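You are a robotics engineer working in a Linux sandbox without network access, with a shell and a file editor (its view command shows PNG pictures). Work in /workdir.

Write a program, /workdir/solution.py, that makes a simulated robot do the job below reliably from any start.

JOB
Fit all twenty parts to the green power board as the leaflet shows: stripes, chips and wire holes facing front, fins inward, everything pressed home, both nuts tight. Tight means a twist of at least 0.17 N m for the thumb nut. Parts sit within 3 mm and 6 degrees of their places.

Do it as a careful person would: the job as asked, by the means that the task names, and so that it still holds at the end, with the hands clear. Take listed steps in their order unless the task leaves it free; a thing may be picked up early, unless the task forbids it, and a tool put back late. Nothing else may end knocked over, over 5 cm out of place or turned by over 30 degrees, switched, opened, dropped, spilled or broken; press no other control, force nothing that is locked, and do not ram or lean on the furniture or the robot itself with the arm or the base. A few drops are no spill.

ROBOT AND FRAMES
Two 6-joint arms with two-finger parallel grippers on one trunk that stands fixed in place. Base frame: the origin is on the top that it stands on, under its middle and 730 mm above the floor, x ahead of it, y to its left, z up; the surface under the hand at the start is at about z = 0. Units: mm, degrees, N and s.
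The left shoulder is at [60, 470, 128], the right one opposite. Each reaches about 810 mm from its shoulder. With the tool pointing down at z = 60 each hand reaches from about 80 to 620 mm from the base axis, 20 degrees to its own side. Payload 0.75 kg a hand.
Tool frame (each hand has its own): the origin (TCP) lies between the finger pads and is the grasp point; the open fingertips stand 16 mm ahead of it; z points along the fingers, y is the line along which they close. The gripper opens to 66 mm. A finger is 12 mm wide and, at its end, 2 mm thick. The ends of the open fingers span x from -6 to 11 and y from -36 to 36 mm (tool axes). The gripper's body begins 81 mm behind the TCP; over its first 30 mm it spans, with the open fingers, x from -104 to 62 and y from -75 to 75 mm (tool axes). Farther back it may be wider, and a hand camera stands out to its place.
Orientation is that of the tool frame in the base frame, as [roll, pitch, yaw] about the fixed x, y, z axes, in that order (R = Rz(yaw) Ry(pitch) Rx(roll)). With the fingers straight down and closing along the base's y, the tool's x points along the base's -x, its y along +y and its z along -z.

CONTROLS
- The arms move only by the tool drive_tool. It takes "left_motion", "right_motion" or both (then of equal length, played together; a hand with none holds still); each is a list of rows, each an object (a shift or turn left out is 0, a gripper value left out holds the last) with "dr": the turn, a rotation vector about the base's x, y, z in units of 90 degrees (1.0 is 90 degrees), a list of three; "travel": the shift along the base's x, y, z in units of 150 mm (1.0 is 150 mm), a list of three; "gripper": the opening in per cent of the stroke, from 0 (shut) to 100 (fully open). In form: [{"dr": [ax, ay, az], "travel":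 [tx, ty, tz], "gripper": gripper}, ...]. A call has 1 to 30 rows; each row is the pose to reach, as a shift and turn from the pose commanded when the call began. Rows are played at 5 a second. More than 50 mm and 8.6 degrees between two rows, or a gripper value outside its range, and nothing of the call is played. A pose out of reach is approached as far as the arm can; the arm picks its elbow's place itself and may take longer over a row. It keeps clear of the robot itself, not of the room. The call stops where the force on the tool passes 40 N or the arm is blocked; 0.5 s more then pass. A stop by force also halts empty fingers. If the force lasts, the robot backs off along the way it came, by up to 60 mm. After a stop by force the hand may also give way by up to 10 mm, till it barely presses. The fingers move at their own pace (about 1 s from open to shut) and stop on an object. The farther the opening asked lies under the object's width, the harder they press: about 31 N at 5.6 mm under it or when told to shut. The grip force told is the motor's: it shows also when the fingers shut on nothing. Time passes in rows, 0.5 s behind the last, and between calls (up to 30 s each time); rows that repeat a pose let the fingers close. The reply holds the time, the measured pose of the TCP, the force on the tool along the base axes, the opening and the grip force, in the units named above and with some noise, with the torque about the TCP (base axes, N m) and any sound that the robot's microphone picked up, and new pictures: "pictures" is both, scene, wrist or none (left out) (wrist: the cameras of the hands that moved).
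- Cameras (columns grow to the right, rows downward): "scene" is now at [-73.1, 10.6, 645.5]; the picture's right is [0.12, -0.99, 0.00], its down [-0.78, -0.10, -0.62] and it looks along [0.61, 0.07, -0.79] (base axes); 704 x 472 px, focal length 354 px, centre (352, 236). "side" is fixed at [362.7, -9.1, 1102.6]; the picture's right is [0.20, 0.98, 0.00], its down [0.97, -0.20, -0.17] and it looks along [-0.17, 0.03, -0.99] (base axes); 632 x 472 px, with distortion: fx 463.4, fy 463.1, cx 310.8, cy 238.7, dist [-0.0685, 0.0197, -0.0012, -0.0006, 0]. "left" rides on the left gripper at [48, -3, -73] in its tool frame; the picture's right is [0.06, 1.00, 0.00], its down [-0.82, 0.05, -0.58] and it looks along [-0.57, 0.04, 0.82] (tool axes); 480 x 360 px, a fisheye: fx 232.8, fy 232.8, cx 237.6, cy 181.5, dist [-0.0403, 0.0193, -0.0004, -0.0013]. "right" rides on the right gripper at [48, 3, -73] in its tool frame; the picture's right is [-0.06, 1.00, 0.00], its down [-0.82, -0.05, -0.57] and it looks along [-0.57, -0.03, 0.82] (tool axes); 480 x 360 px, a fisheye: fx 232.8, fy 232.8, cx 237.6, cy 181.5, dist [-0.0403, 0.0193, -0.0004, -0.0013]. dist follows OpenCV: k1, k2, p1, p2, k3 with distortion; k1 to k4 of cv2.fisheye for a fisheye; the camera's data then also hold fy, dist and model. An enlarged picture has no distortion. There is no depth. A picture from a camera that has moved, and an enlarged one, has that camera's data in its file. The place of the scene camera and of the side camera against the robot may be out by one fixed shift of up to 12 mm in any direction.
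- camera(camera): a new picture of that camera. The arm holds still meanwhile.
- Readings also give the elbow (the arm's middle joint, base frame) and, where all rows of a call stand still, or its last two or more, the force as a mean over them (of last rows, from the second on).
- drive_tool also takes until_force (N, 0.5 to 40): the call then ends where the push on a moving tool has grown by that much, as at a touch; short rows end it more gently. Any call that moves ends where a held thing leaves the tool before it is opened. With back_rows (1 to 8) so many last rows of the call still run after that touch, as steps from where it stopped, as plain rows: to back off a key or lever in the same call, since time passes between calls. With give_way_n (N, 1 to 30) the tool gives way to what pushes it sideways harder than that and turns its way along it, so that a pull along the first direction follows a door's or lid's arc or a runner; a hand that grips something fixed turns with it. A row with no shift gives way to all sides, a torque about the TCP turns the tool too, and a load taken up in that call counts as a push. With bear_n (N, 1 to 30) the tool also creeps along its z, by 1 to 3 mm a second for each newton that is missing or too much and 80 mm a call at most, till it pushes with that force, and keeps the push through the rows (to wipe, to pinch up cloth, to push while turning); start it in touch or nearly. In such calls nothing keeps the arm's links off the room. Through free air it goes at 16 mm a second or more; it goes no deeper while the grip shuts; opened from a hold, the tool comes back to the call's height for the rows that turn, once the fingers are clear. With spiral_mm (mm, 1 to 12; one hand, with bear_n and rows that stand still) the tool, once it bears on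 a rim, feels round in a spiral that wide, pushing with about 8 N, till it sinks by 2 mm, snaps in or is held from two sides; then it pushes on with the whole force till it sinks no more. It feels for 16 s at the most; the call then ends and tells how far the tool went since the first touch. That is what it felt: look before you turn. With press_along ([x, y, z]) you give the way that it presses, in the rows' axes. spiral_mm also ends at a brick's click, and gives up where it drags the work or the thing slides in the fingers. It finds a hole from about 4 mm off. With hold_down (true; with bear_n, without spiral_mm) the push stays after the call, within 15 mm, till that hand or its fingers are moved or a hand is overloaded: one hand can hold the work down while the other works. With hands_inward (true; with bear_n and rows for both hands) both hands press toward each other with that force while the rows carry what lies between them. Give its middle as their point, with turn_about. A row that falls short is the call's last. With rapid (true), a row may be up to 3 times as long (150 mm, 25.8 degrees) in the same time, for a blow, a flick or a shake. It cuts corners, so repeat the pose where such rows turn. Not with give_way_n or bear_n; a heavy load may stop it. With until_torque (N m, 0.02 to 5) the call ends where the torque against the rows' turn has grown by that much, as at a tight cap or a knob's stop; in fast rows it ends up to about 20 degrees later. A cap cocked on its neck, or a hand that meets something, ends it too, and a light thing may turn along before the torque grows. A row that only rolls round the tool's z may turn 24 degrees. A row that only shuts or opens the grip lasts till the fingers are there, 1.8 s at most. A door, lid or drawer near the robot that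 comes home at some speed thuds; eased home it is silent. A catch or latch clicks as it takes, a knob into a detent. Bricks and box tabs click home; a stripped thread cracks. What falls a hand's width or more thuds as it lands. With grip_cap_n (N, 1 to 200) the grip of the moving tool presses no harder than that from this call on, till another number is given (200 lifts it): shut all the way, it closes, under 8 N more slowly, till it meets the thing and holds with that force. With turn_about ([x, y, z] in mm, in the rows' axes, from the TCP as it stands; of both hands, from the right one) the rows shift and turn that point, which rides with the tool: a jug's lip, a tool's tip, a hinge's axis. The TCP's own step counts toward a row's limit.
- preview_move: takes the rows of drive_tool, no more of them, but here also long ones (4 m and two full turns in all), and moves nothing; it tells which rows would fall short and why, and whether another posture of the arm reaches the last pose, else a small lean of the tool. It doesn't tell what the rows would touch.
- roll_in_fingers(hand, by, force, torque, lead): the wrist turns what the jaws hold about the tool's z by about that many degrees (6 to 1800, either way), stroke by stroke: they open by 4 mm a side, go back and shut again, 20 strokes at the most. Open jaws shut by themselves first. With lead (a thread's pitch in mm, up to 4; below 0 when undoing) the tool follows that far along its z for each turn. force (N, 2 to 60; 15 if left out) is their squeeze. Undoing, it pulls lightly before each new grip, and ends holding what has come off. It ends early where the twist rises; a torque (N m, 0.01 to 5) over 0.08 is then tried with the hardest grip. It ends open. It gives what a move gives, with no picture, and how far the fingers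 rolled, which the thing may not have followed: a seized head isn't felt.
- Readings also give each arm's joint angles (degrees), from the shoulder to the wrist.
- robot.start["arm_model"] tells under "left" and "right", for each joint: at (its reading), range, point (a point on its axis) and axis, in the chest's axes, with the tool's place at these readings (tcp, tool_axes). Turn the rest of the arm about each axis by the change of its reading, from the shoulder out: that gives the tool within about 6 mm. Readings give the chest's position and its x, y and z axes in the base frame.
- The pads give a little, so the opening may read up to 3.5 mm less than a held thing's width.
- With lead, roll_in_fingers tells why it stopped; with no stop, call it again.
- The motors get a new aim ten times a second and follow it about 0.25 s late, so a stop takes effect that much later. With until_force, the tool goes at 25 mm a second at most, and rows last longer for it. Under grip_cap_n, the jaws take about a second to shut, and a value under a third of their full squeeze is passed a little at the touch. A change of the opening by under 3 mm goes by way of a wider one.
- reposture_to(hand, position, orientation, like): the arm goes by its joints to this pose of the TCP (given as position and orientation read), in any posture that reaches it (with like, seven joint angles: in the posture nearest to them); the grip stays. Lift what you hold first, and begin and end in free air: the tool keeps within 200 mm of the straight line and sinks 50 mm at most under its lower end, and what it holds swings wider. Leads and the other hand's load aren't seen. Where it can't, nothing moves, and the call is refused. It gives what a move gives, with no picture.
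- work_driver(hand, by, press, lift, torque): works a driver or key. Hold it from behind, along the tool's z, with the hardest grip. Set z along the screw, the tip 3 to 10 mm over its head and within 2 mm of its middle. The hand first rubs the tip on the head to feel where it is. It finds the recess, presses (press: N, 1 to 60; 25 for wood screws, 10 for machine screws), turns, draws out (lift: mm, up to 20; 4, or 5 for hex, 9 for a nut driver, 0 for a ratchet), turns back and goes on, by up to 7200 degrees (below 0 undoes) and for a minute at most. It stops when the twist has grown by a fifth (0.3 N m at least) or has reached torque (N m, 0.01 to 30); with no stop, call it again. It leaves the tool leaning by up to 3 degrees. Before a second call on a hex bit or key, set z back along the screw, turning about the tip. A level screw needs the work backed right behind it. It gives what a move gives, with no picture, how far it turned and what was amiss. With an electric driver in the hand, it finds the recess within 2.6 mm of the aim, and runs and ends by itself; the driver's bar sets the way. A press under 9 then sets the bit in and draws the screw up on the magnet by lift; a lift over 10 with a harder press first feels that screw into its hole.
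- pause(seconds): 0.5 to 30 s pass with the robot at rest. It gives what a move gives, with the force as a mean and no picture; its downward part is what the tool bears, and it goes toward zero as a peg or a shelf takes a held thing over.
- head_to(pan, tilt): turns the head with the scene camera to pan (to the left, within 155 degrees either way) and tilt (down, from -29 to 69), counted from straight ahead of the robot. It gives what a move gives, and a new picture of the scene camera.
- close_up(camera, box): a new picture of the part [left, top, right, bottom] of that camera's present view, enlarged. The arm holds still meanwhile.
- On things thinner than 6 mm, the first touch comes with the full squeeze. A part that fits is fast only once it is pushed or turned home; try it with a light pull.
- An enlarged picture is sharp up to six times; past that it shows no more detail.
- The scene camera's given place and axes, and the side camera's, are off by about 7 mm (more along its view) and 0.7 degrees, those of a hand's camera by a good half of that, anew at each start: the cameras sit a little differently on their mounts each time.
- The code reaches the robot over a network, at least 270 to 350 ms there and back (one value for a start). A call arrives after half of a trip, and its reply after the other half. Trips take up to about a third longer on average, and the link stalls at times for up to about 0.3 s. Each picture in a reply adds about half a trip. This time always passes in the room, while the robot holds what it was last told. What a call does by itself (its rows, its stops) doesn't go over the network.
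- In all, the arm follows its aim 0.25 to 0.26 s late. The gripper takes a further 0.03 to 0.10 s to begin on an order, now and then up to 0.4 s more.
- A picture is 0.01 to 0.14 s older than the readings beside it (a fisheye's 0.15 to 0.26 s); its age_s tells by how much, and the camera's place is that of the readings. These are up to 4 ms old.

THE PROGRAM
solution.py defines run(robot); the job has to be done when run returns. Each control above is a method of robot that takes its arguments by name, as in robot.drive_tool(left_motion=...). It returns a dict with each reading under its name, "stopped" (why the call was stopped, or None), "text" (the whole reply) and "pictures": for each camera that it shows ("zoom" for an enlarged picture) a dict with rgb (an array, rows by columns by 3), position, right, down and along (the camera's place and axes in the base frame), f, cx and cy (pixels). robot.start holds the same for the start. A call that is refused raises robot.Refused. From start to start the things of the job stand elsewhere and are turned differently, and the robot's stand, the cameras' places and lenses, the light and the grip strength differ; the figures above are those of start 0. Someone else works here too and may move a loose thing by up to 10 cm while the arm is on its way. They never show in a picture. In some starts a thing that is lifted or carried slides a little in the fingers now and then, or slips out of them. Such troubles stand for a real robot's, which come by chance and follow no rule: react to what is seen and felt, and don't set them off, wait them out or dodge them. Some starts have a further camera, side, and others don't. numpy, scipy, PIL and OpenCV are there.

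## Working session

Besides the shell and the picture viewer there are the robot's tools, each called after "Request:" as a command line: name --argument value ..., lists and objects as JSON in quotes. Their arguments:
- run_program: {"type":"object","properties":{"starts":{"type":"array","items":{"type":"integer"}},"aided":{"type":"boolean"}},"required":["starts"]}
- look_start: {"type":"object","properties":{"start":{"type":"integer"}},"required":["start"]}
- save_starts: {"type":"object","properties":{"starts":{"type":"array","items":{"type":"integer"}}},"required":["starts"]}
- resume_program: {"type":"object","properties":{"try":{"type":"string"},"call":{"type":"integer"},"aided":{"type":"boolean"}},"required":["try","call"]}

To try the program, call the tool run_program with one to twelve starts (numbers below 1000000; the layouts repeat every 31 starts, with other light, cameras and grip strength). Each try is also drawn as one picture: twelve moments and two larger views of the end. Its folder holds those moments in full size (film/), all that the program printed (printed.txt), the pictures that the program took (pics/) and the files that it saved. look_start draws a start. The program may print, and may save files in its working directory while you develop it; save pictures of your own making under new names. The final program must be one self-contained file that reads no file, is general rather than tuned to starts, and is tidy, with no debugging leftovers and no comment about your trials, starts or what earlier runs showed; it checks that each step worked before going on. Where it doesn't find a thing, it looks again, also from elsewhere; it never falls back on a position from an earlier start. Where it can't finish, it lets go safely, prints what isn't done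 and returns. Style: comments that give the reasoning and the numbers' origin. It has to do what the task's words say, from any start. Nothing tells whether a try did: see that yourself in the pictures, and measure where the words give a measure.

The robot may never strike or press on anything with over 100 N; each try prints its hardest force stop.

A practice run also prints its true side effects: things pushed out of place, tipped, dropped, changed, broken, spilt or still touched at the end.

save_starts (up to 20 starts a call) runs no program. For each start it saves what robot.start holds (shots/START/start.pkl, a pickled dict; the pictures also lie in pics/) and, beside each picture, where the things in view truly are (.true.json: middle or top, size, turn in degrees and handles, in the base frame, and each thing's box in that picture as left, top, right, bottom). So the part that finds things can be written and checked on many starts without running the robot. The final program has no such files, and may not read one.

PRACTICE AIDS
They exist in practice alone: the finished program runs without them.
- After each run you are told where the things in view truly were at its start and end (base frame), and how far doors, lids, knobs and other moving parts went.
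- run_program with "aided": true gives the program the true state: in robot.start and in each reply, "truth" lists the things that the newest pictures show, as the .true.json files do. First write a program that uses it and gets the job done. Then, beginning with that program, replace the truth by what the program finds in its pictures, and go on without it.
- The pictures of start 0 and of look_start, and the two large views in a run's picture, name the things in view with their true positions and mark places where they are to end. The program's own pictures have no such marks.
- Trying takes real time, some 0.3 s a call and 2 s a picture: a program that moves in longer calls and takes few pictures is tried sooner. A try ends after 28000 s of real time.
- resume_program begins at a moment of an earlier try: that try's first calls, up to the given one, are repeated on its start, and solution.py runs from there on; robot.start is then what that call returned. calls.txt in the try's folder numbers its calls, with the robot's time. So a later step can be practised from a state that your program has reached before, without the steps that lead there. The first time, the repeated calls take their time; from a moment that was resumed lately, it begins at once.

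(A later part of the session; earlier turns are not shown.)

```bash
cd /workdir; cat src/b_see.py
```

```text
# ------------------------------------------------------------------------------------------------
# Finding modelled things in pictures
# ------------------------------------------------------------------------------------------------

def camera_pose(picture):
    T = np.eye(4)
    T[:3, :3] = Rotation.from_matrix(np.array([picture[k] for k in ('right', 'down', 'along')]).T).as_matrix()
    T[:3, 3] = picture['position']
    return T


class View:
    """A picture without distortion, and the pose that its camera is taken to have."""

    def __init__(self, picture, T):
        self.rgb = cv2.GaussianBlur(picture['rgb'].astype(np.float32), (0, 0), 0.7)
        self.f, self.centre, self.T = picture['f'], np.array([picture['cx'], picture['cy']]), T
        self.size = np.array(self.rgb.shape[1::-1])
        self.raw = picture['rgb']  #DBG

    def project(self, points):
        p = apply(inv(self.T), points)
        return self.f * p[..., :2] / np.maximum(p[..., 2:], 1.0) + self.centre

    def rays(self, pixels):
        d = np.c_[(pixels - self.centre) / self.f, np.ones(len(pixels))] @ self.T[:3, :3].T
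        return d / norm(d, axis=1)[:, None]

    def holds(self, pixels, margin=3):
        return ((pixels > margin) & (pixels < self.size - margin)).all(-1)

    def read(self, pixels):
        """Colours at a two-dimensional array of places; a pixel's middle lies at .5."""
        return cv2.remap(self.rgb, (pixels - 0.5).astype(np.float32), None, cv2.INTER_CUBIC,
                         borderMode=cv2.BORDER_REPLICATE)


def tint(rgb):
    """Log colour, with brightness counting little: it changes with shade, the hue hardly does."""
    logs = np.log(np.maximum(rgb, 0) + 12)
    return logs - 0.6 * logs.mean(-1, keepdims=True)


class Trace:
    """Points on the edges of `things` that the view should show, and the edges found near them."""

    def __init__(self, view, things, others, spacing=4.0, most=900):
        self.view = view
        eye, ends, self.source = view.T[:3, 3], [], []
        for shape, T in things:
            towards = apply(inv(T), eye) - shape.points[shape.ends[:, 0]]
            lit = (shape.faces * towards[:, None]).sum(2) > 0
            shown = shape.ends[(lit[:, 0] != lit[:, 1]) | (shape.sharp & lit.all(1))]
            ends.append(apply(T, shape.points)[shown])
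            self.source.append(shown)
        ends = np.vstack(ends)
        depth = apply(inv(view.T), ends.mean(1))[:, 2]
        pixels = view.project(ends)
        seen = (depth > 20) & (pixels.max(1) > 0).all(1) & (pixels.min(1) < view.size).all(1)
        across = np.cross(ends[:, 1] - ends[:, 0], (ends.mean(1) - eye) / norm(ends.mean(1) - eye, axis=1)[:, None])
        lengths = np.r_[0, np.cumsum(seen * norm(across, axis=1) * view.f / np.maximum(depth, 20))]
        marks = np.arange(spacing / 2, lengths[-1], spacing)
        edge = np.searchsorted(lengths, marks) - 1
        share = (marks - lengths[edge]) / (lengths[edge + 1] - lengths[edge])
        direction = ends[edge, 1] - ends[edge, 0]
        points = ends[edge, 0] + share[:, None] * direction
        pixels = view.project(points)
        along = view.project(points + 1e-3 * direction) - pixels
        normals = along[:, ::-1] * (1, -1) / np.maximum(norm(along, axis=1), 1e-12)[:, None]
        keep = np.nonzero(view.holds(pixels))[0]
        sides = np.vstack([pixels[keep] + s * normals[keep] for s in (0, -1, 1)])
        distance, colour, _ = cast(things + others, eye, view.rays(sides))
        free = np.nonzero(distance[:len(keep)] > norm(points[keep] - eye, axis=1) - 0.3)[0]
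        free = free[np.linspace(0, len(free) - 1, min(most, len(free))).astype(int)]
        keep, colour = keep[free], colour.reshape(3, -1, 3)[:, free]
        self.points, self.pixels, self.normals = points[keep], pixels[keep], normals[keep]
        self.edge, self.share = edge[keep], share[keep]
        self.contrast = tint(colour[2]) - tint(colour[1])

    def slopes(self, pivot):
        """How far each point moves across its edge, in pixels, per unit of a step made at `pivot`."""
        local = apply(inv(pivot), self.points)
        moved = [self.view.project(apply(pivot @ step(0.01 * e), local)) for e in np.eye(6)]
        return np.stack([((m - self.pixels) * self.normals).sum(1) / 0.01 for m in moved], 1)

    def measure(self, reach, folds=True):
        """Offsets and weights of the likeliest edges within `reach` pixels of each point.

        Folds within one colour are faint and would be drawn to a stronger edge next to them, so
        they are of use only once the pose is nearly right.
        """
        s = np.arange(-reach - 3, reach + 4.0)
        line = self.pixels[:, None] + s[:, None] * self.normals[:, None]
        aside = self.normals[:, None, ::-1] * (1, -1)
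        rgb = sum(self.view.read(line + t * aside) for t in (-1.5, 0, 1.5)) / 3
        rise = norm(rgb[:, 3:-1] - rgb[:, 1:-3], axis=2)
        left, mid, right = rise[:, :-2], rise[:, 1:-1], rise[:, 2:]
        peak = (mid > left) & (mid >= right) & self.view.holds(line[:, 3:-3], 1)
        offset = s[3:-3] + 0.5 * (left - right) / np.minimum(left - 2 * mid + right, -1e-6)
        strength = (mid / (rgb[:, 3:-3].mean(2) + 40)) ** 2
        # An edge between two known colours has to change the right way; a fold may change either way.
        change = tint(rgb[:, 5:-1]) - tint(rgb[:, 1:-5])
        contrast = np.nan_to_num(self.contrast)[:, None]
        agree = (change * contrast).sum(2) / (norm(change, axis=2) * norm(contrast, axis=2) + 1e-6)
        known = norm(contrast, axis=2) > 0.05
        self.sure = known[:, 0] | np.isnan(self.contrast[:, 0])
        trust = np.where(known, np.clip(0.35 + 0.8 * agree, 0.03, 1), np.where(self.sure[:, None], 0.7, 0.3 * folds))
        weight = peak * trust * strength / (strength + 0.12 ** 2)
        best = np.argsort(-weight, axis=1)[:, :5 + int(reach) // 8]
        return np.take_along_axis(offset * peak, best, 1), np.take_along_axis(weight, best, 1)


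def match(slopes, offsets, weights, blur, starts, stiffness, centre):
    """Moves each of the steps `starts` to where the edges agree best; gives them and their scores.

    Each point is drawn to the found edges within about `blur` pixels; a spring of the given
    stiffness ties the step to `centre`. Neighbouring points err together, so they count a fraction.
    """
    steps, count = starts, 0.3
    for _ in range(4):
        gap = offsets - (steps @ slopes.T)[..., None]
        pull = weights * np.exp(-0.5 * (gap / blur) ** 2)
        total = pull.sum(2) + 0.15
        hold = count * pull.sum(2) / total / blur ** 2
        information = np.einsum('hn,ni,nj->hij', hold, slopes, slopes, optimize=True) + stiffness
        force = count * ((pull * gap).sum(2) / total / blur ** 2) @ slopes - (steps - centre) @ stiffness
        steps = steps + np.linalg.solve(information, force[..., None])[..., 0]
    spring = 0.5 * np.einsum('hi,ij,hj->h', steps - centre, stiffness, steps - centre)
    return steps, count * np.log(total / 0.15).sum(1) - spring, information


class Fit:
    """Shifts and turns `things` as one until their edges lie on those in the views.

    `sigma` is how far they may be off, as a step (mm, degrees) made at the pose `pivot`. The result
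    has `move` (to multiply their poses with), `step`, `error` (its standard deviations), `count`
    (the edge points in view) and `quality` (the share of them that the picture bears out).
    """

    def __init__(self, views, things, others, pivot, sigma):
        sigma = np.array(sigma, float)
        stiffness = np.diag(sigma ** -2.0)
        self.step, self.error, self.move = np.zeros(6), sigma, np.eye(4)
        self.count = self.quality = self.score = 0
        random = np.random.default_rng(0)
        for stage in range(4):
            moved = [(shape, self.move @ T) for shape, T in things]
            self.traces = [Trace(view, moved, others, most=(350, 500, 900, 900)[stage]) for view in views]
            self.traces = [t for t in self.traces if len(t.points) > 8]
            if not self.traces:
                return
            slopes = np.vstack([t.slopes(self.move @ pivot) for t in self.traces])
            width = (1.0, 0.25, 0.0, 0.0)[stage]
            doubt = np.percentile(norm(slopes * sigma, axis=1), 80) * width
            found = [t.measure(int(np.clip(2.5 * doubt, 5, 90)), folds=stage == 3) for t in self.traces]
            offsets, weights = (np.vstack(f) for f in zip(*found))
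            steps, blur = np.zeros((1, 6)), max(doubt / 4, (1.5, 1.5, 1.5, 0.9)[stage])
            if width:
                # Try many steps drawn from the doubt, and follow the most promising ones.
                steps = np.vstack([steps, random.normal(size=(1500, 6)) * sigma * width])
                grid = np.arange(-100, 101.0)
                table = (weights[:, None] * np.exp(-0.5 * ((offsets[:, None] - grid[:, None]) / blur) ** 2)).sum(2)
                at = np.clip((steps @ slopes.T).round().astype(int) + 100, 0, 200)
                scores = np.log(table + 0.15)[np.arange(len(slopes)), at].sum(1)
                steps = steps[np.r_[0, np.argsort(-scores)[:24]]]
            while True:
                steps, scores, information = match(slopes, offsets, weights, blur, steps, stiffness, -self.step)
                best = np.argsort(-scores)[:max(4, len(steps) * 2 // 3)]
                steps, scores, information = steps[best], scores[best], information[best]
                if blur <= (2.5, 1.2, 0.8, 0.6)[stage]:
                    break
                blur *= 0.65
            self.step = unstep(step(self.step) @ step(steps[0]))
            self.move = pivot @ step(self.step) @ inv(pivot)
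        sure = np.concatenate([t.sure for t in self.traces])
        gap = offsets - (slopes @ steps[0])[:, None]
        self.borne = (weights * (np.abs(gap) < 1.2)).max(1) > 0.25
        self.count, self.quality = sure.sum(), self.borne[sure].sum() / max(sure.sum(), 1)
        self.error, self.score = np.sqrt(np.diag(inv(information[0]))), scores[0]


def find(view, things, pivot, reach, yaws, grain, ground=(), cover=()):
    """Rough search for `things` within `reach` of `pivot`, turned about it by any of `yaws`.

    The picture is redrawn as seen from above on the plane of the pivot, at `grain` mm a pixel, and
    compared by colour with the model drawn the same way, on a rim of `ground`; what `cover` hides is
    left out. Gives (misfit, move) pairs, the best first.
    """
    eye, origin = view.T[:3, 3], pivot[:3, 3]
    corners = np.vstack([apply(T, shape.points) for shape, T in things])
    cast_down = eye + (corners - eye) * ((origin[2] - eye[2]) / (corners[:, 2:] - eye[2]))
    half = min(int(norm(cast_down - origin, axis=1).max() / grain) + 4, 80)
    shift = int(reach / grain)

    def plane(n):
        x, y = np.mgrid[-n:n + 1, -n:n + 1] * grain
        return origin + np.stack([x, y, 0 * x], -1)

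    pixels = view.project(plane(half + shift))
    hidden = cast(cover, eye, view.rays(pixels.reshape(-1, 2)))[2].reshape(pixels.shape[:2]) >= 0
    seen = cv2.erode((view.holds(pixels) & ~hidden).astype(np.float32), np.ones((3, 3)))
    image = cv2.GaussianBlur(tint(view.read(pixels)), (0, 0), 0.6) * seen[..., None]
    rays = plane(half).reshape(-1, 3) - eye
    rays /= norm(rays, axis=1)[:, None]
    results = []
    for yaw in yaws:
        turn = pose(*origin, yaw) @ pose(*-origin)
        _, colour, which = cast([(shape, turn @ T) for shape, T in things] + list(ground), eye, rays)
        mask = ((which >= 0) & (which < len(things))).reshape(2 * half + 1, -1).astype(np.float32)
        if ground:
            mask = cv2.dilate(mask, np.ones((7, 7))) * (which >= 0).reshape(mask.shape)
        model = (np.nan_to_num(tint(colour)).reshape(*mask.shape, 3) * mask[..., None]).astype(np.float32)

        def total(a, b):
            return cv2.matchTemplate(a.astype(np.float32), b.astype(np.float32), cv2.TM_CCORR)

        # Mean squared difference over the pixels in view, less most of what a colour cast explains.
        count = total(seen, mask)
        square = total((image ** 2).sum(2), mask) - 2 * total(image, model) + total(seen, (model ** 2).sum(2))
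        count_safe = np.maximum(count, 1)
        bias = sum((total(image[..., c], mask) - total(seen, model[..., c])) ** 2 for c in range(3))
        misfit = (square - 0.7 * bias / count_safe) / count_safe
        misfit[count < max(0.6 * count.max(), 1)] = np.inf
        i, j = np.unravel_index(np.argmin(misfit), misfit.shape)
        results.append((misfit[i, j], pose((i - shift) * grain, (j - shift) * grain) @ turn))
    return sorted(results, key=lambda r: r[0])


class Surprise:
    """Which of a grid of pixels look more like a lost thing than like the `known` things.

    `before` is an earlier view from the same place and the things that have left it since; it
    explains what has no model. `gain` holds one map for each of the thing's colours.
    """

    def __init__(self, view, pixels, shape, known, before=None):
        eye, self.rays = view.T[:3, 3], view.rays(pixels.reshape(-1, 2))
        self.distance, expected, _ = cast(known, eye, self.rays)
        seen = tint(view.read(pixels)).reshape(-1, 3)
        plain = (expected == FOAM).all(1) | (expected == GREEN).all(1)
        gauge = plain if plain.sum() > 200 else np.isfinite(self.distance)
        if gauge.any():
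            seen -= np.median((seen - tint(expected))[gauge], 0)
        unlike = np.nan_to_num(norm(seen - tint(expected), axis=1), nan=1.0)
        if before:
            earlier, gone = before
            change = seen - tint(earlier.read(earlier.project(eye + 500 * self.rays).reshape(pixels.shape))).reshape(-1, 3)
            change = norm(change - np.median(change, 0), axis=1)
            unlike = np.where(cast(gone, eye, self.rays)[2] >= 0, unlike, np.minimum(unlike, change))
        self.palette = np.unique(shape.colours, axis=0)
        misfit = norm(seen[:, None] - tint(self.palette), axis=2)
        gain = np.minimum(unlike, 0.5)[:, None] - np.minimum(misfit, 0.5)
        self.gain = (gain * view.holds(pixels, 0).reshape(-1, 1)).reshape(*pixels.shape[:2], -1)


def spots(view, shape, known, before=None, count=5):
    """The points on the known things in front of which the lost thing is likeliest seen, and how plainly."""
    pixels = np.stack(np.meshgrid(*(np.arange(1.0, size, 2) for size in view.size)), -1)
    surprise = Surprise(view, pixels, shape, known, before)
    points = (view.T[:3, 3] + surprise.rays * np.minimum(surprise.distance, 1e4)[:, None]).reshape(*pixels.shape[:2], 3)
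    radius = shape.radius * view.f / np.median(surprise.distance) / 2
    gain = np.maximum(surprise.gain.max(2), -0.1) * np.isfinite(surprise.distance).reshape(pixels.shape[:2])
    gain = cv2.GaussianBlur(gain, (0, 0), 0.3 * radius)
    for _ in range(count):
        i, j = np.unravel_index(np.argmax(gain), gain.shape)
        if gain[i, j] < 0.03:
            return
        yield gain[i, j], points[i, j]
        gain[norm(pixels - pixels[i, j], axis=2) < 3 * radius] = 0


def guesses(view, shape, ways, spot, ground, known, before=None, count=8):
    """The likeliest poses of a thing seen in front of the point `spot` that lies at the height `ground`.

    Each way to lie is drawn at every 15 degrees and shifted over the picture.
    """
    eye, half, shift = view.T[:3, 3], 15, 13
    centre = view.project(spot)

    def on_ray(pixel, height):
        ray = view.rays(pixel[None])[0]
        return eye + ray * (height - eye[2]) / ray[2]

    def grid(n):
        return centre + grain * np.stack(np.meshgrid(*[np.arange(-n, n + 1)] * 2), -1)

    distance = norm(on_ray(centre, ground + 12) - eye)
    grain = 1.15 * shape.radius * view.f / distance / half
    surprise = Surprise(view, grid(half + shift), shape, known, before)
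    # A known thing that stands in front may hide it.
    hidden = (surprise.distance < distance - shape.radius / 2).reshape(*surprise.gain.shape[:2], 1)
    gain = np.where(hidden, np.maximum(surprise.gain, 0), surprise.gain)
    windows = np.lib.stride_tricks.sliding_window_view(gain, (2 * half + 1, 2 * half + 1), (0, 1))
    windows, rays, found = windows.reshape((2 * shift + 1) ** 2, -1), view.rays(grid(half).reshape(-1, 2)), []
    for (way, rests), yaw in itertools.product(ways, range(0, 360, 15)):
        height = ground + apply(way, shape.middle)[2]
        colour = cast([(shape, pose(*on_ray(centre, height)[:2], ground, yaw) @ way)], eye, rays)[1]
        scores = windows @ (colour == surprise.palette[:, None]).all(2).ravel()
        pixel = grid(shift).reshape(-1, 2)[np.argmax(scores)]
        found.append((scores.max() * (1.0 if rests else 0.92), pose(*on_ray(pixel, height)[:2], ground, yaw) @ way))
    best = []
    for _, T in sorted(found, key=lambda f: -f[0])[:300]:
        # Of poses that differ little, or only by the thing's own likeness to itself, the first will do.
        if len(best) < count and all(unlikeness(shape, T, other) > 0.12 * shape.radius for other in best):
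            best.append(T)
    return best


def window(view, points, count):
    """A grid of pixels over the points, and the area in square millimetres that each stands for."""
    pixels = view.project(points)
    area = np.prod(np.ptp(pixels, axis=0) / count * norm(points.mean(0) - view.T[:3, 3]) / view.f)
    return np.stack(np.meshgrid(*np.linspace(pixels.min(0), pixels.max(0), count).T), -1), area


def explained(view, shape, T, known):
    """The area that a thing at T shows, and how much better it explains the colours there than the known things do."""
    pixels, area = window(view, corners(shape, T, 0.7 * shape.radius), 80)      # what lies around it gauges the light
    surprise = Surprise(view, pixels, shape, known)
    distance, colour, _ = cast([(shape, T)], view.T[:3, 3], surprise.rays)
    own = (colour[:, None] == surprise.palette).all(2) & (distance < surprise.distance)[:, None]
    gain = surprise.gain.reshape(own.shape)[own]
    return area * len(gain), gain.sum() / max(len(gain), 1)


def likeliest(views, shape, poses, others):
    """Of poses at which a thing has much the same outline, the index of the one whose colours fit best.

    The first is kept unless another explains clearly more, by the worth of a few square millimetres.
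    """
    misfits = []
    for view in views:
        eye, (grid, area) = view.T[:3, 3], window(view, corners(shape, poses[0], 6), 120)
        rays, seen = view.rays(grid.reshape(-1, 2)), tint(view.read(grid)).reshape(-1, 3)
        drawn = np.array([tint(cast([(shape, T), *others], eye, rays)[1]) for T in poses])
        telling = (np.ptp(drawn, axis=0).max(1) > 0.1) & view.holds(grid).ravel()
        misfits.append(area * np.minimum(norm(seen - drawn, axis=2), 0.8)[:, telling])
    misfits = np.hstack(misfits)
    best = int(np.argmin(misfits.sum(1)))
    first, other = misfits[[0, best]][:, misfits[0] != misfits[best]].sum(1)
    note('  likeliest', misfits.sum(1), best, first, other)  #DBG
    return best if other < 0.85 * first - 1.5 else 0


def pins_seen(view, shape, T, others):
    """From 1 if thin streaks show where the pose puts pins in sight, to -1 if none does; 0 if that can't be told.

    A pin stands out from both its sides by 0.3 to 1.2 in log colour, plain ground by less than 0.15.
    """
    pins = tuple(k for k, solid in enumerate(shape.solids) if solid.colour == STEEL and shape.centres[k, 2] < -2)
    eye, marks = view.T[:3, 3], []
    for k in pins:
        points = apply(T, shape.centres[k] + [(0, 0, z) for z in (-1.5, -0.5, 0.5)])
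        across = np.cross(T[:3, 2], points[0] - eye)
        pixels = view.project(points[:, None] + np.arange(-3, 3.1, 0.25)[:, None] * across / norm(across))
        front, ground, _ = cast([(shape.without(pins), T), *others], eye, view.rays(pixels[:, 4:21:2].reshape(-1, 2)))
        if view.holds(pixels).all() and front.min() > norm(points - eye, axis=1).max() and not np.ptp(ground, axis=0).any():
            logs = np.log(np.maximum(view.read(pixels), 0).mean(0) + 12)
            left, right = logs[7:-7] - logs[:-14], logs[7:-7] - logs[14:]
            marks.append((np.minimum(norm(left, axis=1), norm(right, axis=1)) * ((left * right).sum(1) > 0)).max())
    signs = np.clip((np.array(marks or [0.2]) - 0.2) / 0.15, -1, 1)
    return 0.7 * signs.max() + 0.3 * signs.mean()


def unlikeness(shape, A, B):
    """How far the corners of a thing's solids at pose A lie from the nearest of their colour at pose B."""
    groups = [np.vstack([s.points for s in shape.solids if s.colour == colour]) for colour in {s.colour for s in shape.solids}]
    return max(cdist(apply(A, points), apply(B, points)).min(1).mean() for points in groups)
```

```bash
cd /workdir; cat src/d_arm.py
```

```text
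# ------------------------------------------------------------------------------------------------
# One arm. Its readings lie up to 25 mm and 7 degrees from the truth, but steadily so: the hand's
# camera measures the difference, and it is kept as an error of the joint angles.
# ------------------------------------------------------------------------------------------------

JOINTS = [0, 1, 3, 4, 5, 6]                    # the third of the seven readings never moves
DOWN = pose(yaw=180, roll=180)                 # fingers down, closing along y, camera in front
TIPS = pose(2.5, 0, 16)                        # the middle between the fingertips, in the tool frame
FULL_OPENING = 66.0
WIDE = (80, 10, 400, 330)                      # the part of a hand's picture that looks past the fingers
# Friction stops each joint this far short of its aim (the shoulder's share grows with the reach),
# and the arm's weight pulls the joints off their aims by about the second set of angles.
PLAY, PLAY_PER_MM = np.array([0.1, 0.3, 0.4, 0.2, 0.25, 0.2]), np.array([0, 0.0015, 0, 0, 0, 0])
USUAL_SAG, SAG_SPREAD = np.array([0, 0.7, 0.55, -0.1, -0.2, 0]), np.array([0.5, 1, 1, 0.5, 0.5, 0.5])
# The joints' springs in N mm per square degree, so that force x (mm per degree) / this is degrees.
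STIFFNESS = np.array([13.0, 80.0, 70.0, 10.0, 11.0, 3.2])


class Trouble(Exception):
    """A step didn't work."""


class Mistaken(Trouble):
    """A part lies otherwise than was thought, and now it is known how."""


class Link:
    """The robot, with its newest readings."""

    def __init__(self, robot):
        self.robot, self.reading = robot, robot.start
        self.heard = ''           # sounds since this was last emptied

    def call(self, name, **arguments):
        try:
            reply = getattr(self.robot, name)(**arguments)
        except self.robot.Refused as refusal:
            raise Trouble(f'the robot refused: {refusal}') from refusal
        if 'left_position' in reply:
            self.reading = reply
        self.heard += str(reply.get('heard', ''))
        dbg_call(name, arguments, reply)  #DBG
        return reply

    def close_up(self, camera, pixels, size, least):
        """An enlarged picture that holds the pixels, at least `least` wide."""
        middle = (pixels.min(0) + pixels.max(0)) / 2
        half = np.minimum(np.maximum(np.ptp(pixels, axis=0), least), size) / 2
        middle = np.clip(middle, half, size - half)
        frame = [int(round(v)) for v in np.r_[middle - half, middle + half]]
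        return self.call('close_up', camera=camera, box=frame)['pictures']['zoom']


@functools.lru_cache(maxsize=64)
def fingers(opening):
    return Shape(finger_pair(opening))


@functools.lru_cache(maxsize=64)
def hand(opening):
    return Shape(finger_pair(opening) + gripper_body())


@functools.lru_cache(maxsize=64)
def hand_skin(opening):
    wedges, knuckles, shanks = (finger_pair(opening)[k::3] for k in range(3))
    return np.vstack([skin(wedges, 10), skin(knuckles, 1), skin(shanks, 3), skin(gripper_body(), 6)])


def blend(samples, q):
    """A smooth blend of (joint angles, value) samples that passes through the last one."""
    if not samples:
        return np.zeros(6)
    seen, values = (np.array(v) for v in zip(*samples[-60:]))

    def likeness(a, b, width):
        return np.exp(-0.5 * (((a[:, None] - b) / (width * np.array([1, 1, 1, 1, 1, 2]))) ** 2).sum(2))

    weights = np.linalg.solve(4 + likeness(seen, seen, 45) + 0.1 * np.eye(len(seen)), values)
    here, last = (4 + likeness(np.array([q, seen[-1]]), seen, 45)) @ weights
    return here + (values[-1] - last) * likeness(q[None], seen[-1:], 25)[0, 0]


class Arm:
    def __init__(self, link, side):
        self.link, self.side = link, side
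        start = link.reading
        model, chest = start['arm_model'][side], np.array(start['chest position'])
        self.rest, self.limits = np.array(model['at'])[JOINTS], np.array(model['range'])[JOINTS]
        self.points, self.axes = np.array(model['point'])[JOINTS] + chest, np.array(model['axis'])[JOINTS]
        self.axes /= norm(self.axes, axis=1)[:, None]
        self.sense = np.sign(self.axes[0, 2])    # the left arm's rolling joints count the other way
        self.ready = pose(270, -270 * self.sense, 230) @ DOWN        # in free air, on the way to everything
        self.rest_tool = pose(*(np.array(model['tcp']) + chest))
        self.rest_tool[:3, :3] = Rotation.from_matrix(np.array(model['tool_axes']).T).as_matrix()
        self.lens = {k: v for k, v in start['pictures'][side].items() if k != 'rgb'}
        self.lens_size = np.array(start['pictures'][side]['rgb'].shape[1::-1])
        self.mount = inv(self.read()) @ camera_pose(self.lens)
        self.fixes = []           # (joint angles as read, their error) of each look
        self.sag, self.sags = USUAL_SAG, []      # as it is now, and (joint angles, sag) at earlier stops
        self.command = self.read()               # the pose that the rows have come to
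        self.adrift = True        # whether that is unsure, as it is after a stop
        self.held = None          # (shape, pose in the tool frame) of what the fingers hold
        self.parked = self.meets = False         # whether it is out of the way, or at the other hand

    # Kinematics

    def forward(self, q, jacobian=False):
        T, axes, points = np.eye(4), [], []
        for axis, point, angle in zip(self.axes, self.points, q - self.rest):
            axes.append(T[:3, :3] @ axis)
            points.append(apply(T, point))
            turn = step(np.r_[point, axis * angle])
            turn[:3, 3] -= turn[:3, :3] @ point
            T = T @ turn
        T = T @ self.rest_tool
        if jacobian:
            return T, np.r_[np.radians(np.cross(axes, T[:3, 3] - points)).T, np.transpose(axes)]
        return T

    def posture(self, T):
        """Rough joint angles for a pose, if there are any. The last three axes meet in the wrist."""
        wrist = apply(T @ inv(self.rest_tool), self.points[4]) - self.points[1]
        upper, fore, span = norm(self.points[2] - self.points[1]), norm(self.points[4] - self.points[2]), norm(wrist)
        if not 100 < span < upper + fore - 1:
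            return None
        heading, slope = np.degrees([np.arctan2(wrist[1], wrist[0]), np.arccos(wrist[2] / span)])
        # The elbow sits 11 degrees ahead of the line that the shoulder's angle is counted to.
        shoulder = slope - np.degrees(np.arccos((upper ** 2 + span ** 2 - fore ** 2) / (2 * upper * span))) - 11
        forearm = slope + np.degrees(np.arccos((fore ** 2 + span ** 2 - upper ** 2) / (2 * fore * span)))
        z = (inv(pose(yaw=heading, pitch=forearm)) @ T)[:3, :3]
        twist, bend, roll = np.degrees([np.arctan2(z[1, 2], z[0, 2]), np.arctan2(norm(z[:2, 2]), z[2, 2]),
                                        np.arctan2(z[2, 1], -z[2, 0])])
        return np.array([self.sense * heading, shoulder, forearm - shoulder, self.sense * twist, bend, self.sense * roll])

    def solve(self, T, q=None):
        """Joint angles for a pose, from a guess or in the usual posture; None if there are none."""
        q = self.posture(T) if q is None else q
        for _ in range(0 if q is None else 40):
            now, jacobian = self.forward(q, True)
            miss = np.r_[T[:3, 3] - now[:3, 3], unstep(T @ inv(now))[3:]]
            if norm(miss) < 1e-3:
                return np.r_[q[:5], wrap(q[5])]
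            change = np.linalg.lstsq(jacobian, miss, rcond=None)[0]
            q = q + change * min(1, 15 / np.abs(change).max())
        return None

    def get(self, name):
        return np.array(self.link.reading[f'{self.side}_{name}'])

    def read(self):
        return pose(*self.get('position'), *self.get('orientation')[::-1])

    def joints(self):
        q = self.get('joint angles')[JOINTS]
        exact = self.solve(self.read(), q)
        return q if exact is None else exact

    def error(self, q):
        return blend(self.fixes, q)

    def tool(self):
        """Where the tool truly is, as far as is known."""
        q = self.joints()
        return self.forward(q + self.error(q))

    def aim(self, T):
        """The joint readings at which the tool truly has the pose T; None if it's out of reach."""
        true = self.solve(T)
        if true is None:
            return None
        q = true - self.error(true - self.error(true))
        inside = (q > self.limits[:, 0] + 2) & (q < self.limits[:, 1] - 2)
        return q if inside.all() else None

    def outward(self, T):
        """The level direction from the shoulder to a pose, and the distance."""
        way = np.r_[T[:2, 3] - self.points[0, :2], 0]
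        return way / norm(way), norm(way)

    def within_reach(self, T):
        """A pose in free air, drawn towards the shoulder as far as it has to be."""
        drawn = (pose(*-by * self.outward(T)[0]) @ T for by in (0, 10, 20, 35, 60, 100))
        return next((T for T in drawn if (q := self.aim(T)) is not None and q[2] > 24), T)

    # Moves

    def rows(self, path):
        return [{'travel': ((T[:3, 3] - self.command[:3, 3]) / 150).tolist(),
                 'dr': (unstep(T @ inv(self.command))[3:] / 90).tolist()} for T in path]

    def drive(self, path, opening=None, **options):
        """Commands a list of poses, five a second."""
        for first in range(0, len(path), 25):
            rows = self.rows(path[first:first + 25])
            if opening is not None:
                rows[0]['gripper'] = float(np.clip(100 * opening / FULL_OPENING, 0, 100))
            reply = self.link.call('drive_tool', **{self.side + '_motion': rows}, **options)
            self.command = path[first + len(rows) - 1]
            # A stop leaves the arm slack where it is; a search that ran out leaves it pulling sideways.
            if reply['stopped'] or 'spiral_mm' in options or any('out of reach' in key for key in reply):
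                self.command, self.adrift = self.forward(self.joints() - self.sag), True
                if not reply['stopped']:
                    self.regain_command()
                break
        self.check_hold()
        return reply

    def check_hold(self):
        if self.held and self.get('opening') < 0.3:
            self.held = None
            raise Trouble('it slipped out of the fingers')

    def by_joints(self, q):
        """Goes by the joints. Rows only tell changes; this move, to a pose given in full, makes the command known."""
        T = self.forward(q - self.sag)
        turn = Rotation.from_matrix(T[:3, :3]).as_euler('xyz', degrees=True)
        reply = self.link.call('reposture_to', hand=self.side, position=T[:3, 3].tolist(), orientation=turn.tolist(),
                               like=np.insert(q, 2, 0).tolist())
        self.command, self.adrift = T, False
        if reply['stopped']:
            self.command, self.adrift = self.forward(self.joints() - self.sag), True
        return reply

    def regain_command(self):
        with contextlib.suppress(Trouble):
            self.by_joints(self.joints())

    def swing(self, T):
        """Goes to a true pose through free air, for moves that turn the hand a long way."""
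        self.sag, self.parked = USUAL_SAG, False
        try:
            reply = self.by_joints(self.needed(T))
        except Trouble:               # the robot finds its way more easily from there
            self.by_joints(self.needed(self.ready))
            reply = self.by_joints(self.needed(T))
        self.check_hold()
        if reply['stopped']:
            raise Trouble('the hand met something')

    def commanded(self):
        q = self.solve(self.command, self.joints())
        return self.joints() if q is None else q

    def between(self, q0, q1, share):
        """A pose on the straight way. The hand turns as its joints would, so the wrist can't wind past its stop."""
        T = self.forward(q0 + share * (q1 - q0))
        T[:3, 3] = (1 - share) * self.forward(q0)[:3, 3] + share * self.forward(q1)[:3, 3]
        return T

    def line(self, q0, q1, pace):
        """Rows from q0 to q1 that start and end gently, at most `pace` mm and 8 degrees apart."""
        marks = [self.between(q0, q1, s) for s in np.linspace(0, 1, 9)]
        angle = 8 * max(norm(unstep(b @ inv(a))[3:]) for a, b in zip(marks, marks[1:]))
        count = int(np.ceil(1.3 * max(norm(marks[-1][:3, 3] - marks[0][:3, 3]) / pace, angle / 8, 0.1)))
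        return [self.between(q0, q1, 0.5 * t + 0.5 * t * t * (3 - 2 * t)) for t in np.arange(1, count + 1) / count]

    def needed(self, T):
        q = self.aim(T)
        if q is None:
            raise Trouble('out of reach')
        return q

    def clears_itself(self, T):
        """Whether the hand can come down on T without meeting the arm's own base or the mast."""
        outward, reach = self.outward(T)
        if reach > 280 and norm(T[:2, 3]) > 210:
            return True
        # The command may lie some millimetres lower and nearer than the pose that it brings about.
        joints = [self.aim(pose(*(shift - 5 * outward)) @ T) for shift in ((0, 0, 105), (0, 0, 50), (0, 0, -6))]
        if any(q is None for q in joints):
            return False
        path = self.line(self.commanded(), joints[0], 45)[::4] + [self.forward(q) for q in joints]
        reply = self.link.call('preview_move', **{self.side + '_motion': self.rows(path)})
        return not any('fall short' in key for key in reply)

    def lead(self, q, change):
        """What a command needs beyond the angles q for the joints to go on the way of `change`."""
        reach = self.outward(self.forward(q))[1]
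        return np.clip(change / 0.1, -1, 1) * (PLAY + PLAY_PER_MM * reach) - self.sag

    def move(self, T, opening=None, pace=45.0, free=True):
        """Goes straight to the true pose T.

        The first row takes up the joints' play, so that all of them set off together. A short move
        through `free` air shows how far the sag was misjudged.
        """
        self.parked = False
        if free and self.adrift:
            self.regain_command()
        q0, q1 = self.joints(), self.needed(T)
        early, late = self.solve(self.between(q0, q1, 0.05), q0), self.solve(self.between(q0, q1, 0.95), q1)
        if early is None or late is None:
            raise Trouble('out of reach')
        start = q0 + self.lead(q0, 20 * (early - q0))
        far = np.abs(q1 - q0)[:3].max() > 15
        if far:
            self.sags.append((q0, self.sag))
            weights = [np.exp(-0.5 * (norm((q - q1)[1:3]) / 15) ** 2) for q, _ in self.sags]
            self.sag = np.average([USUAL_SAG] + [sag for _, sag in self.sags], 0, [0.1] + weights)
        path = self.line(self.commanded(), start, 45) + self.line(start, q1 + self.lead(q1, 20 * (q1 - late)), pace)
        reply = self.drive(path + path[-1:] * int(far), opening)
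        if free and reply['stopped']:
            raise Trouble('the hand met something')
        if free and not far:
            self.sag = self.sag + 0.5 * np.minimum(np.abs(q1 - q0) / 0.1, 1) * np.clip(self.joints() - q1, -0.6, 0.6)
            self.sag = np.clip(self.sag, USUAL_SAG - SAG_SPREAD, USUAL_SAG + SAG_SPREAD)
        note('    moved', unstep(inv(T @ DOWN) @ self.tool() @ DOWN), 'sag', self.sag, 'far' if far else '')  #DBG

    def miss(self, T, point):
        return apply(self.tool(), point) - apply(T, point)

    def home_in(self, T, point, aside, height=2.0, tries=3):
        """Moves to T until a point in the tool frame is that near its goal. Gives what is still missing."""
        for _ in range(tries):
            self.move(T, pace=12)
            miss = self.miss(T, point)
            if norm(miss[:2]) < aside and abs(miss[2]) < height:
                break
        return miss

    def press(self, T, force, point):
        """Bears down, at a point in the tool frame, on what holds the tool at the true pose T.

        Each joint is bent by just what that force asks of it, so that nothing is pushed sideways.
        """
        q = self.needed(T)
        tool, jacobian = self.forward(q, True)
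        lever = apply(tool, point) - tool[:3, 3]
        sinking = -(jacobian[2] + np.radians(np.cross(jacobian[3:].T, lever)[:, 2]))
        downward = np.linalg.solve(jacobian, [0, 0, -3, 0, 0, 0])
        path = self.line(self.commanded(), q + self.lead(q, downward) + force * sinking / STIFFNESS, 5)
        return self.drive(path + path[-1:] * 2)

    def slacken(self, opening=None):
        """Takes the command back to where the arm is."""
        path = self.line(self.commanded(), self.joints() - self.sag, 8)
        return self.drive(path + path[-1:] * (1 if opening is None else 2), opening)

    def rolled(self):
        """How far the last joint stands from its middle, counted like `roll`."""
        return self.sense * self.joints()[5]

    def roll(self, angle, pace=20.0, **options):
        """Turns the last joint alone, clockwise from above for a positive angle."""
        turns = np.linspace(0, angle, int(np.ceil(abs(angle) / pace)) + 1)[1:]
        return self.drive([self.command @ pose(yaw=a) for a in turns], **options)

    def grip(self, opening):
        return self.drive([self.command], float(min(opening, FULL_OPENING)))

    # Looks

    def view(self, points=None):
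        """A picture of the hand's camera: a wide one, or an enlarged one of points in the tool frame."""
        if points is None:
            pixels = np.reshape(WIDE, (2, 2))
        else:
            p = apply(inv(self.mount), points)
            radius = np.hypot(p[:, 0], p[:, 1])[:, None] + 1e-9
            pixels = self.lens['f'] * p[:, :2] / radius * np.arctan2(radius, p[:, 2:]) + (self.lens['cx'], self.lens['cy'])
            pixels = np.clip(np.vstack([pixels - 12, pixels + 12]), WIDE[:2], WIDE[2:])
        picture = self.link.close_up(self.side, pixels, self.lens_size, 80)
        return View(picture, self.tool() @ self.mount)

    def carried(self, tool):
        """The fingers and what they hold, for the tool at a given pose."""
        things = [(fingers(round(float(self.get('opening')))), tool)]
        return things + ([(self.held[0], tool @ self.held[1])] if self.held else [])

    def measure_mount(self):
        """The camera sits some millimetres off its stated place; the fingertips show by how much.

        A look at another opening has to bear the result out.
        """
        for count, opening in enumerate((40, 26, 48, 32)):
            self.grip(opening)
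            view = self.view(apply(TIPS, [(x, y, z) for x in (-15, 15) for y in (-40, 40) for z in (0, -30)]))
            view.T = self.mount
            tips = Shape(finger_pair(float(self.get('opening'))))
            fit = Fit([view], [(tips, np.eye(4))], [], self.mount, [4, 4, 5, 0.15, 0.15, 0.3])
            dbg_fit('mount', fit, view)  #DBG
            if fit.quality > 0.6:
                agrees = count and norm(fit.step[:3]) < 1.5
                self.mount = self.mount @ step(-fit.step / 2) if agrees else inv(fit.move) @ self.mount
                if agrees:
                    return
        raise Trouble('the fingers are not seen')

    def take_bearings(self, things, pivot):
        """Looks at things whose poses are known and learns where the tool is. Gives the picture."""
        view, q = self.view(), self.joints()
        cover = self.carried(view.T @ inv(self.mount))
        near = self.fixes and np.abs(q - self.fixes[-1][0]).max() < 15
        doubts = [[1.5, 1.5, 2, 0.7, 0.7, 0.7]] if near else []
        fit, move = None, np.eye(4)
        for doubt in doubts + ([[4, 4, 4, 1.5, 1.5, 1.5]] if self.fixes else []):
            fit = Fit([view], things, cover, pivot, doubt)
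            if fit.quality > 0.65:
                break
        if not fit or fit.quality <= 0.65:
            for _, rough in find(view, things, pivot, 45, range(-9, 10, 3), 1.8, cover=cover)[:3]:
                other = Fit([view], [(shape, rough @ T) for shape, T in things], cover, rough @ pivot, [3, 3, 9, 3, 3, 2.5])
                if not fit or other.quality > fit.quality:
                    fit, move = other, rough
                if fit.quality > 0.65:
                    break
        dbg_fit('bearings', fit, view, unstep(inv(pivot) @ fit.move @ move @ pivot))  #DBG
        if fit.quality < 0.5 or fit.count < 60:
            return None
        view.T = inv(fit.move @ move) @ view.T
        true = self.solve(view.T @ inv(self.mount), q)
        # Once both supports have been seen, a great jump means that one has been shifted, or mistaken.
        if true is None or (len(self.fixes) > 1 and norm(unstep(inv(pivot) @ fit.move @ move @ pivot)[:3]) > 22):
            return None
        self.fixes.append((q, wrap(true - q)))
        return view
```

```bash
cd /workdir; cat src/f_bench.py src/g_plan.py
```

```text
# ------------------------------------------------------------------------------------------------
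# What stands where. All poses are in one world frame: the base frame as the head's camera sees it,
# levelled on the board.
# ------------------------------------------------------------------------------------------------

BOARD_HEIGHT, MAT_HEIGHT = 22.0, 14.0          # top faces of the board and of the foam, over the table


class Bench:
    """The three supports, that is the board and the left and the right mat, and the parts on them."""

    def __init__(self, link):
        self.link, self.parts = link, kit()
        self.shapes = {'board': Shape(board()), 'left': Shape(mat(125, 122.5)), 'right': Shape(mat(100, 110))}
        self.table = Shape(table()), np.eye(4)
        self.T = {}
        self.head = self.eye = None
        self.first_views = []     # the table as it was at first

    def place(self, part):
        return self.T['board'] @ part.place

    def usual(self, part):
        """A part's poses in its mat and on the board."""
        return self.T[part.side] @ part.rest, self.place(part)

    def on(self, support, but=None):
        """A support and its parts. The board's own print is a better guide than parts that have play."""
        if support == 'board':
            parts = [(p.shape.blank, p.T) for p in self.parts if p.state == 'fitted' and p is not but]
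        else:
            parts = [(p.shape, p.T) for p in self.parts if p.state == 'packed' and p.side == support and p is not but]
        return [(self.shapes[support], self.T[support]), *parts]

    def everything(self, but=None):
        return [thing for support in self.T for thing in self.on(support, but)] + [self.table]

    def nearest(self, point):
        return min(self.T, key=lambda support: norm(self.T[support][:2, 3] - point[:2]))

    def bare(self):
        """Places on the table, in front of the board's jig and beside the mast, that both hands reach."""
        return [(self.T['board'][0, 3] - 185, y) for y in (-130, -80, 80, 130)]

    def ground(self, point):
        """The height of the support or the table under a point."""
        things = [(self.shapes[support], T) for support, T in self.T.items()]
        return max(0.0, 200 - cast(things, np.r_[point[:2], 200], np.array([[0, 0, -1.0]]))[0][0])

    def view(self, points):
        """An enlarged picture of the head's camera that holds the points."""
        p = apply(inv(self.eye), points)
        pixels = self.head['f'] * p[:, :2] / p[:, 2:] + (self.head['cx'], self.head['cy'])
        return View(self.link.close_up('scene', pixels, self.head['size'], self.head['size'] / 6), self.eye)

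    def overview(self):
        return [self.view([(x, y + side, 0) for x in (90, 560) for side in (-200, 200)]) for y in (340, 0, -340)]

    def search(self, things, about, reach, yaws, doubt):
        """The pose of a group of things that stands within `reach` of the pose `about`."""
        def placed(T):
            return [(shape, T @ own) for shape, own in things]

        view = self.view(corners(things[0][0], about, reach) * (1, 1, 0))
        for _, move in find(view, placed(about), about, reach, yaws, 3.0)[:3]:
            T = move @ about
            close = self.view(np.vstack([corners(shape, own, 8) for shape, own in placed(T)]))
            fit = Fit([close], placed(T), [], T, doubt)
            dbg_fit('search', fit, close)  #DBG
            if fit.quality > 0.55:
                return fit.move @ T
        raise Trouble('the board or a mat is not seen')

    def survey(self, tilt):
        picture = self.link.call('head_to', pan=0, tilt=tilt)['pictures']['scene']
        self.head = {k: picture[k] for k in ('f', 'cx', 'cy')} | {'size': np.array(picture['rgb'].shape[1::-1])}
        self.eye = camera_pose(picture)
        T = self.search([(self.shapes['board'], np.eye(4))], pose(340, 40, BOARD_HEIGHT), 110, range(-12, 13, 4),
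                        [3, 3, 10, 1, 1, 2])
        # The head's camera errs mostly along its view, and the board is level at a known height.
        ray = T[:3, 3] - self.eye[:3, 3]
        self.T['board'] = pose(*(T[:3, 3] + ray * (BOARD_HEIGHT - T[2, 3]) / ray[2]), yaw_of(T))
        self.eye = self.T['board'] @ inv(T) @ self.eye
        for side, y in (('left', 385), ('right', -290)):
            self.find_mat(side, pose(330, y, MAT_HEIGHT), 140, 48)
        self.first_views = self.overview()
        note('board', {k: unstep(v) for k, v in self.T.items()})  #DBG

    def find_mat(self, side, about, reach, turn):
        packed = [p for p in self.parts if p.side == side and p.state == 'packed']
        things = [(self.shapes[side], np.eye(4))] + [(p.shape, p.rest) for p in packed]
        T = self.search(things, about, reach, range(-turn, turn + 1, 4), [3, 3, 0.5, 0.1, 0.1, 3])
        self.T[side] = pose(*T[:2, 3], MAT_HEIGHT, yaw_of(T))
        for part in packed:
            part.T = self.T[side] @ part.rest

    def sightings(self, part):
        """Places at which the head seems to see a lost part, the plainest first."""
        known = self.everything(part)
        gone = [(p.shape, self.usual(p)[0]) for p in self.parts if p.state != 'packed']
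        found = [spot for view, first in zip(self.overview(), self.first_views)
                 for spot in spots(view, part.shape, known, (first, gone), 4)]
        points = [point for _, point in sorted(found, key=lambda spot: -spot[0])]
        return [p for k, p in enumerate(points) if all(norm(p - other) > 20 for other in points[:k])]
# ------------------------------------------------------------------------------------------------
# Choosing grips. A route is a list of grips: the first picks the part up and the last fits it.
# Usually they are one. A part that lies on its side is turned upright by handing it over.
# Costs are weighed so that a millimetre of missing room counts 2 and ten degrees of lean count 1.
# ------------------------------------------------------------------------------------------------

CLEAR = 108.0              # height at which things cross the table; the highest part ends at 90
MEETING = (200, 0, 220)    # where the hands meet: over the bare table in front of the board
LEANS = (0, 8, -8, 15, -15, 22, -22, 30, -30, 38, -38, 45, -45)

# `pose` is the tool's in the part's frame; `twin` is the turn of the part that the grip takes for upright.
Grip = collections.namedtuple('Grip', 'cost arm pose width opening twin', defaults=[np.eye(4)])


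def cheapest(grips):
    return sorted((grip for grip in grips if grip.cost < np.inf), key=lambda grip: grip.cost)


def opened(width, play=14):
    return round(min(width + play, FULL_OPENING))


def embraces(part, grip, width):
    """Whether the fingertips are the first of the hand to meet the part, and meet it where it is that wide."""
    things, span = [(part.shape, np.eye(4))], 2000.0
    for side in (-1, 1):
        origin = apply(grip @ TIPS, (0, 1000 * side, 0))
        rays = apply(grip @ TIPS, [(0, 0, -back) for back in (0, 3, 6, 12)]) - origin
        span = span - cast(things, origin, rays / norm(rays, axis=1)[:, None])[0]
    return span.max() > 0.85 * width - 0.5 and gap(apply(grip, hand_skin(round(width + 2))), things) > 0


def strain(arm, tool, opening, things):
    """The cost of having the hand at a pose among the things."""
    q = arm.aim(tool)
    if q is None or arm.aim(raised(tool, 25)) is None or abs(q[5]) > 168 or abs(q[3]) > 110:
        return np.inf
    points = apply(tool, hand_skin(opening))
    room, body = gap(points, things), points[hand_skin(opening)[:, 2] < -60, 2].min()
    # A straight elbow or wrist makes the hand hard to steer; a low body may meet what has no model.
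    return np.inf if room <= 0 else (2 * max(0, 5 - room) + 0.2 * max(0, 50 - q[2]) + 0.6 * max(0, 38 - q[2])
                                     + 0.3 * max(0, 30 - q[4]) + 0.02 * max(0, abs(q[5]) - 90) + 0.2 * max(0, 55 - body))


def fitting_grips(part, arms, bench):
    grips = []
    for (rank, (width, frame)), half in itertools.product(enumerate(part.pinches), (0, 180)):
        # A nut has to turn about the wrist's axis. Other parts are tipped a little by a leaning hand's push.
        for lean in (0,) if part.stop else LEANS:
            grip = grip_at(frame @ pose(yaw=half), lean)
            for arm in arms if embraces(part, grip, width) else ():
                cost = strain(arm, bench.place(part) @ grip, opened(width, 8), bench.on('board', part))
                grips.append(Grip(cost + 1.5 * rank + 0.07 * abs(lean), arm, grip, width, opened(width)))
    # A packed part is kept the way round that it came, if that can be done.
    extra = [0] + [8 * (part.state == 'packed')] * len(part.twins)
    return cheapest(g._replace(cost=g.cost + cost, pose=twin @ g.pose, twin=twin)
                    for g in cheapest(grips) for twin, cost in zip(part.twins, extra))


def holding_grips(part, arms):
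    """Grips from all sides. Where there is room the tips go past the middle, which holds round things better."""
    grips = []
    for (width, frame), half, lean in itertools.product(part.holds, (0, 180), range(0, 360, 15)):
        for depth, cost in ((2, 0), (0, 1), (-4, 4)):
            grip = grip_at(frame @ pose(yaw=half), lean) @ pose(z=depth)
            if embraces(part, grip, width):
                cost += 0.08 * norm(frame[:3, 3] - part.shape.middle)
                grips += [Grip(cost, arm, grip, width, opened(width)) for arm in arms]
    return grips


def as_pick(grip, part, things):
    """The grip, with the cost of picking the part up with it added."""
    tool = part.T @ grip.pose
    tilt, askew = slant(tool[:3, 2], (0, 0, -1)), abs(90 - slant(tool[:3, 1], (0, 0, 1)))
    if tilt > 50 or gap(apply(tool, hand_skin(round(grip.width + 2))), things) <= 0:          # nothing else may be pinched
        return grip._replace(cost=np.inf)
    cost, opening = min((strain(grip.arm, tool, opened(grip.width, play), things) + extra, opened(grip.width, play))
                        for play, extra in ((14, 0), (8, 3)))
    repeats = sum(norm(T[:3, 3] - tool[:3, 3]) < 12 and angle_between(T, tool) < 20 for T in part.tried)
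    return grip._replace(cost=grip.cost + cost + 0.03 * tilt + 0.05 * askew + 3 * repeats, opening=opening)


def crowding(a, b):
    """The cost of two hands' holding a part together, while either of them opens."""
    room = 30.0
    for one, other, opening in ((a, b, round(a.width)), (a, b, a.opening), (b, a, b.opening)):
        shut = round(other.width)
        room = min(room, gap(apply(one.pose, hand_skin(opening)), [(hand(shut), other.pose)]),
                   gap(apply(other.pose, hand_skin(shut)), [(hand(opening), one.pose)]))
        if room < 3:
            return np.inf
    return max(0, 9 - room)


def partner(grip, others):
    """The best grip of the other hand to hold the part together with this one, with the cost of that added."""
    angles = np.degrees(np.arccos(np.clip([g.pose[:3, 2] @ grip.pose[:3, 2] for g in others], -1, 1)))
    facing = cheapest(g._replace(cost=g.cost + 0.04 * (180 - angle))
                      for g, angle in zip(others, angles) if angle > 84 and g.arm is not grip.arm)
    tried = (g._replace(cost=g.cost + crowding(grip, g)) for g in facing[:40])
    return next(iter(cheapest(itertools.islice((g for g in tried if g.cost < np.inf), 3))), None)


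def routes(part, arms, bench):
    """The routes for a part, the cheapest first. One that ends with None only takes it to the bare table."""
    things, ends = bench.everything(part), fitting_grips(part, arms, bench)
    direct = cheapest(as_pick(grip, part, things) for grip in ends)
    yield from ([grip] for grip in direct if grip.cost < 12)
    starts = cheapest(as_pick(grip, part, things) for grip in holding_grips(part, arms))
    others = [(grip.cost, [grip]) for grip in direct if grip.cost >= 12]
    for arm in arms:
        own = [start for start in starts if start.arm is arm][:60]
        others += [(start.cost + end.cost + 4, [start, end]) for start in own if (end := partner(start, ends))]
        others += [(start.cost + (25 if cdist([part.T[:2, 3]], bench.bare()).min() > 50 else 50), [start, None]) for start in own[:10]]
    yield from (route for _, route in sorted(others, key=lambda other: other[0])[:60])


def meeting(part, hands):
    """A pose of the part at which two hands, given as (arm, tool's pose in the part's frame), both reach it well."""
    across = sum(arm.sense * grip[:3, 2] for arm, grip in hands)
    level = step(np.r_[0, 0, 0, Rotation.align_vectors([[0, 1, 0]], [across])[0].as_rotvec(degrees=True)])
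    best, least = None, np.inf
    for spin, yaw in itertools.product(range(0, 360, 15), (0, -20, 20)):
        T, cost = pose(*MEETING, yaw, spin) @ level @ pose(*-part.shape.middle), 0.0
        for (arm, grip), back in itertools.product(hands, (0, 80)):
            tool = T @ grip @ pose(z=-back)
            q = arm.aim(tool)
            if q is None or max(abs(q[3]), abs(q[5])) > 160 or apply(tool, hand_skin(40))[:, 2].min() < CLEAR:
                cost = np.inf
                break
            cost += 0.02 * abs(q[3]) + 0.01 * abs(q[5]) + 0.3 * max(0, 35 - q[4]) + 0.3 * max(0, q[4] - 110)
        if cost < least:
            best, least = T, cost
    return best
```

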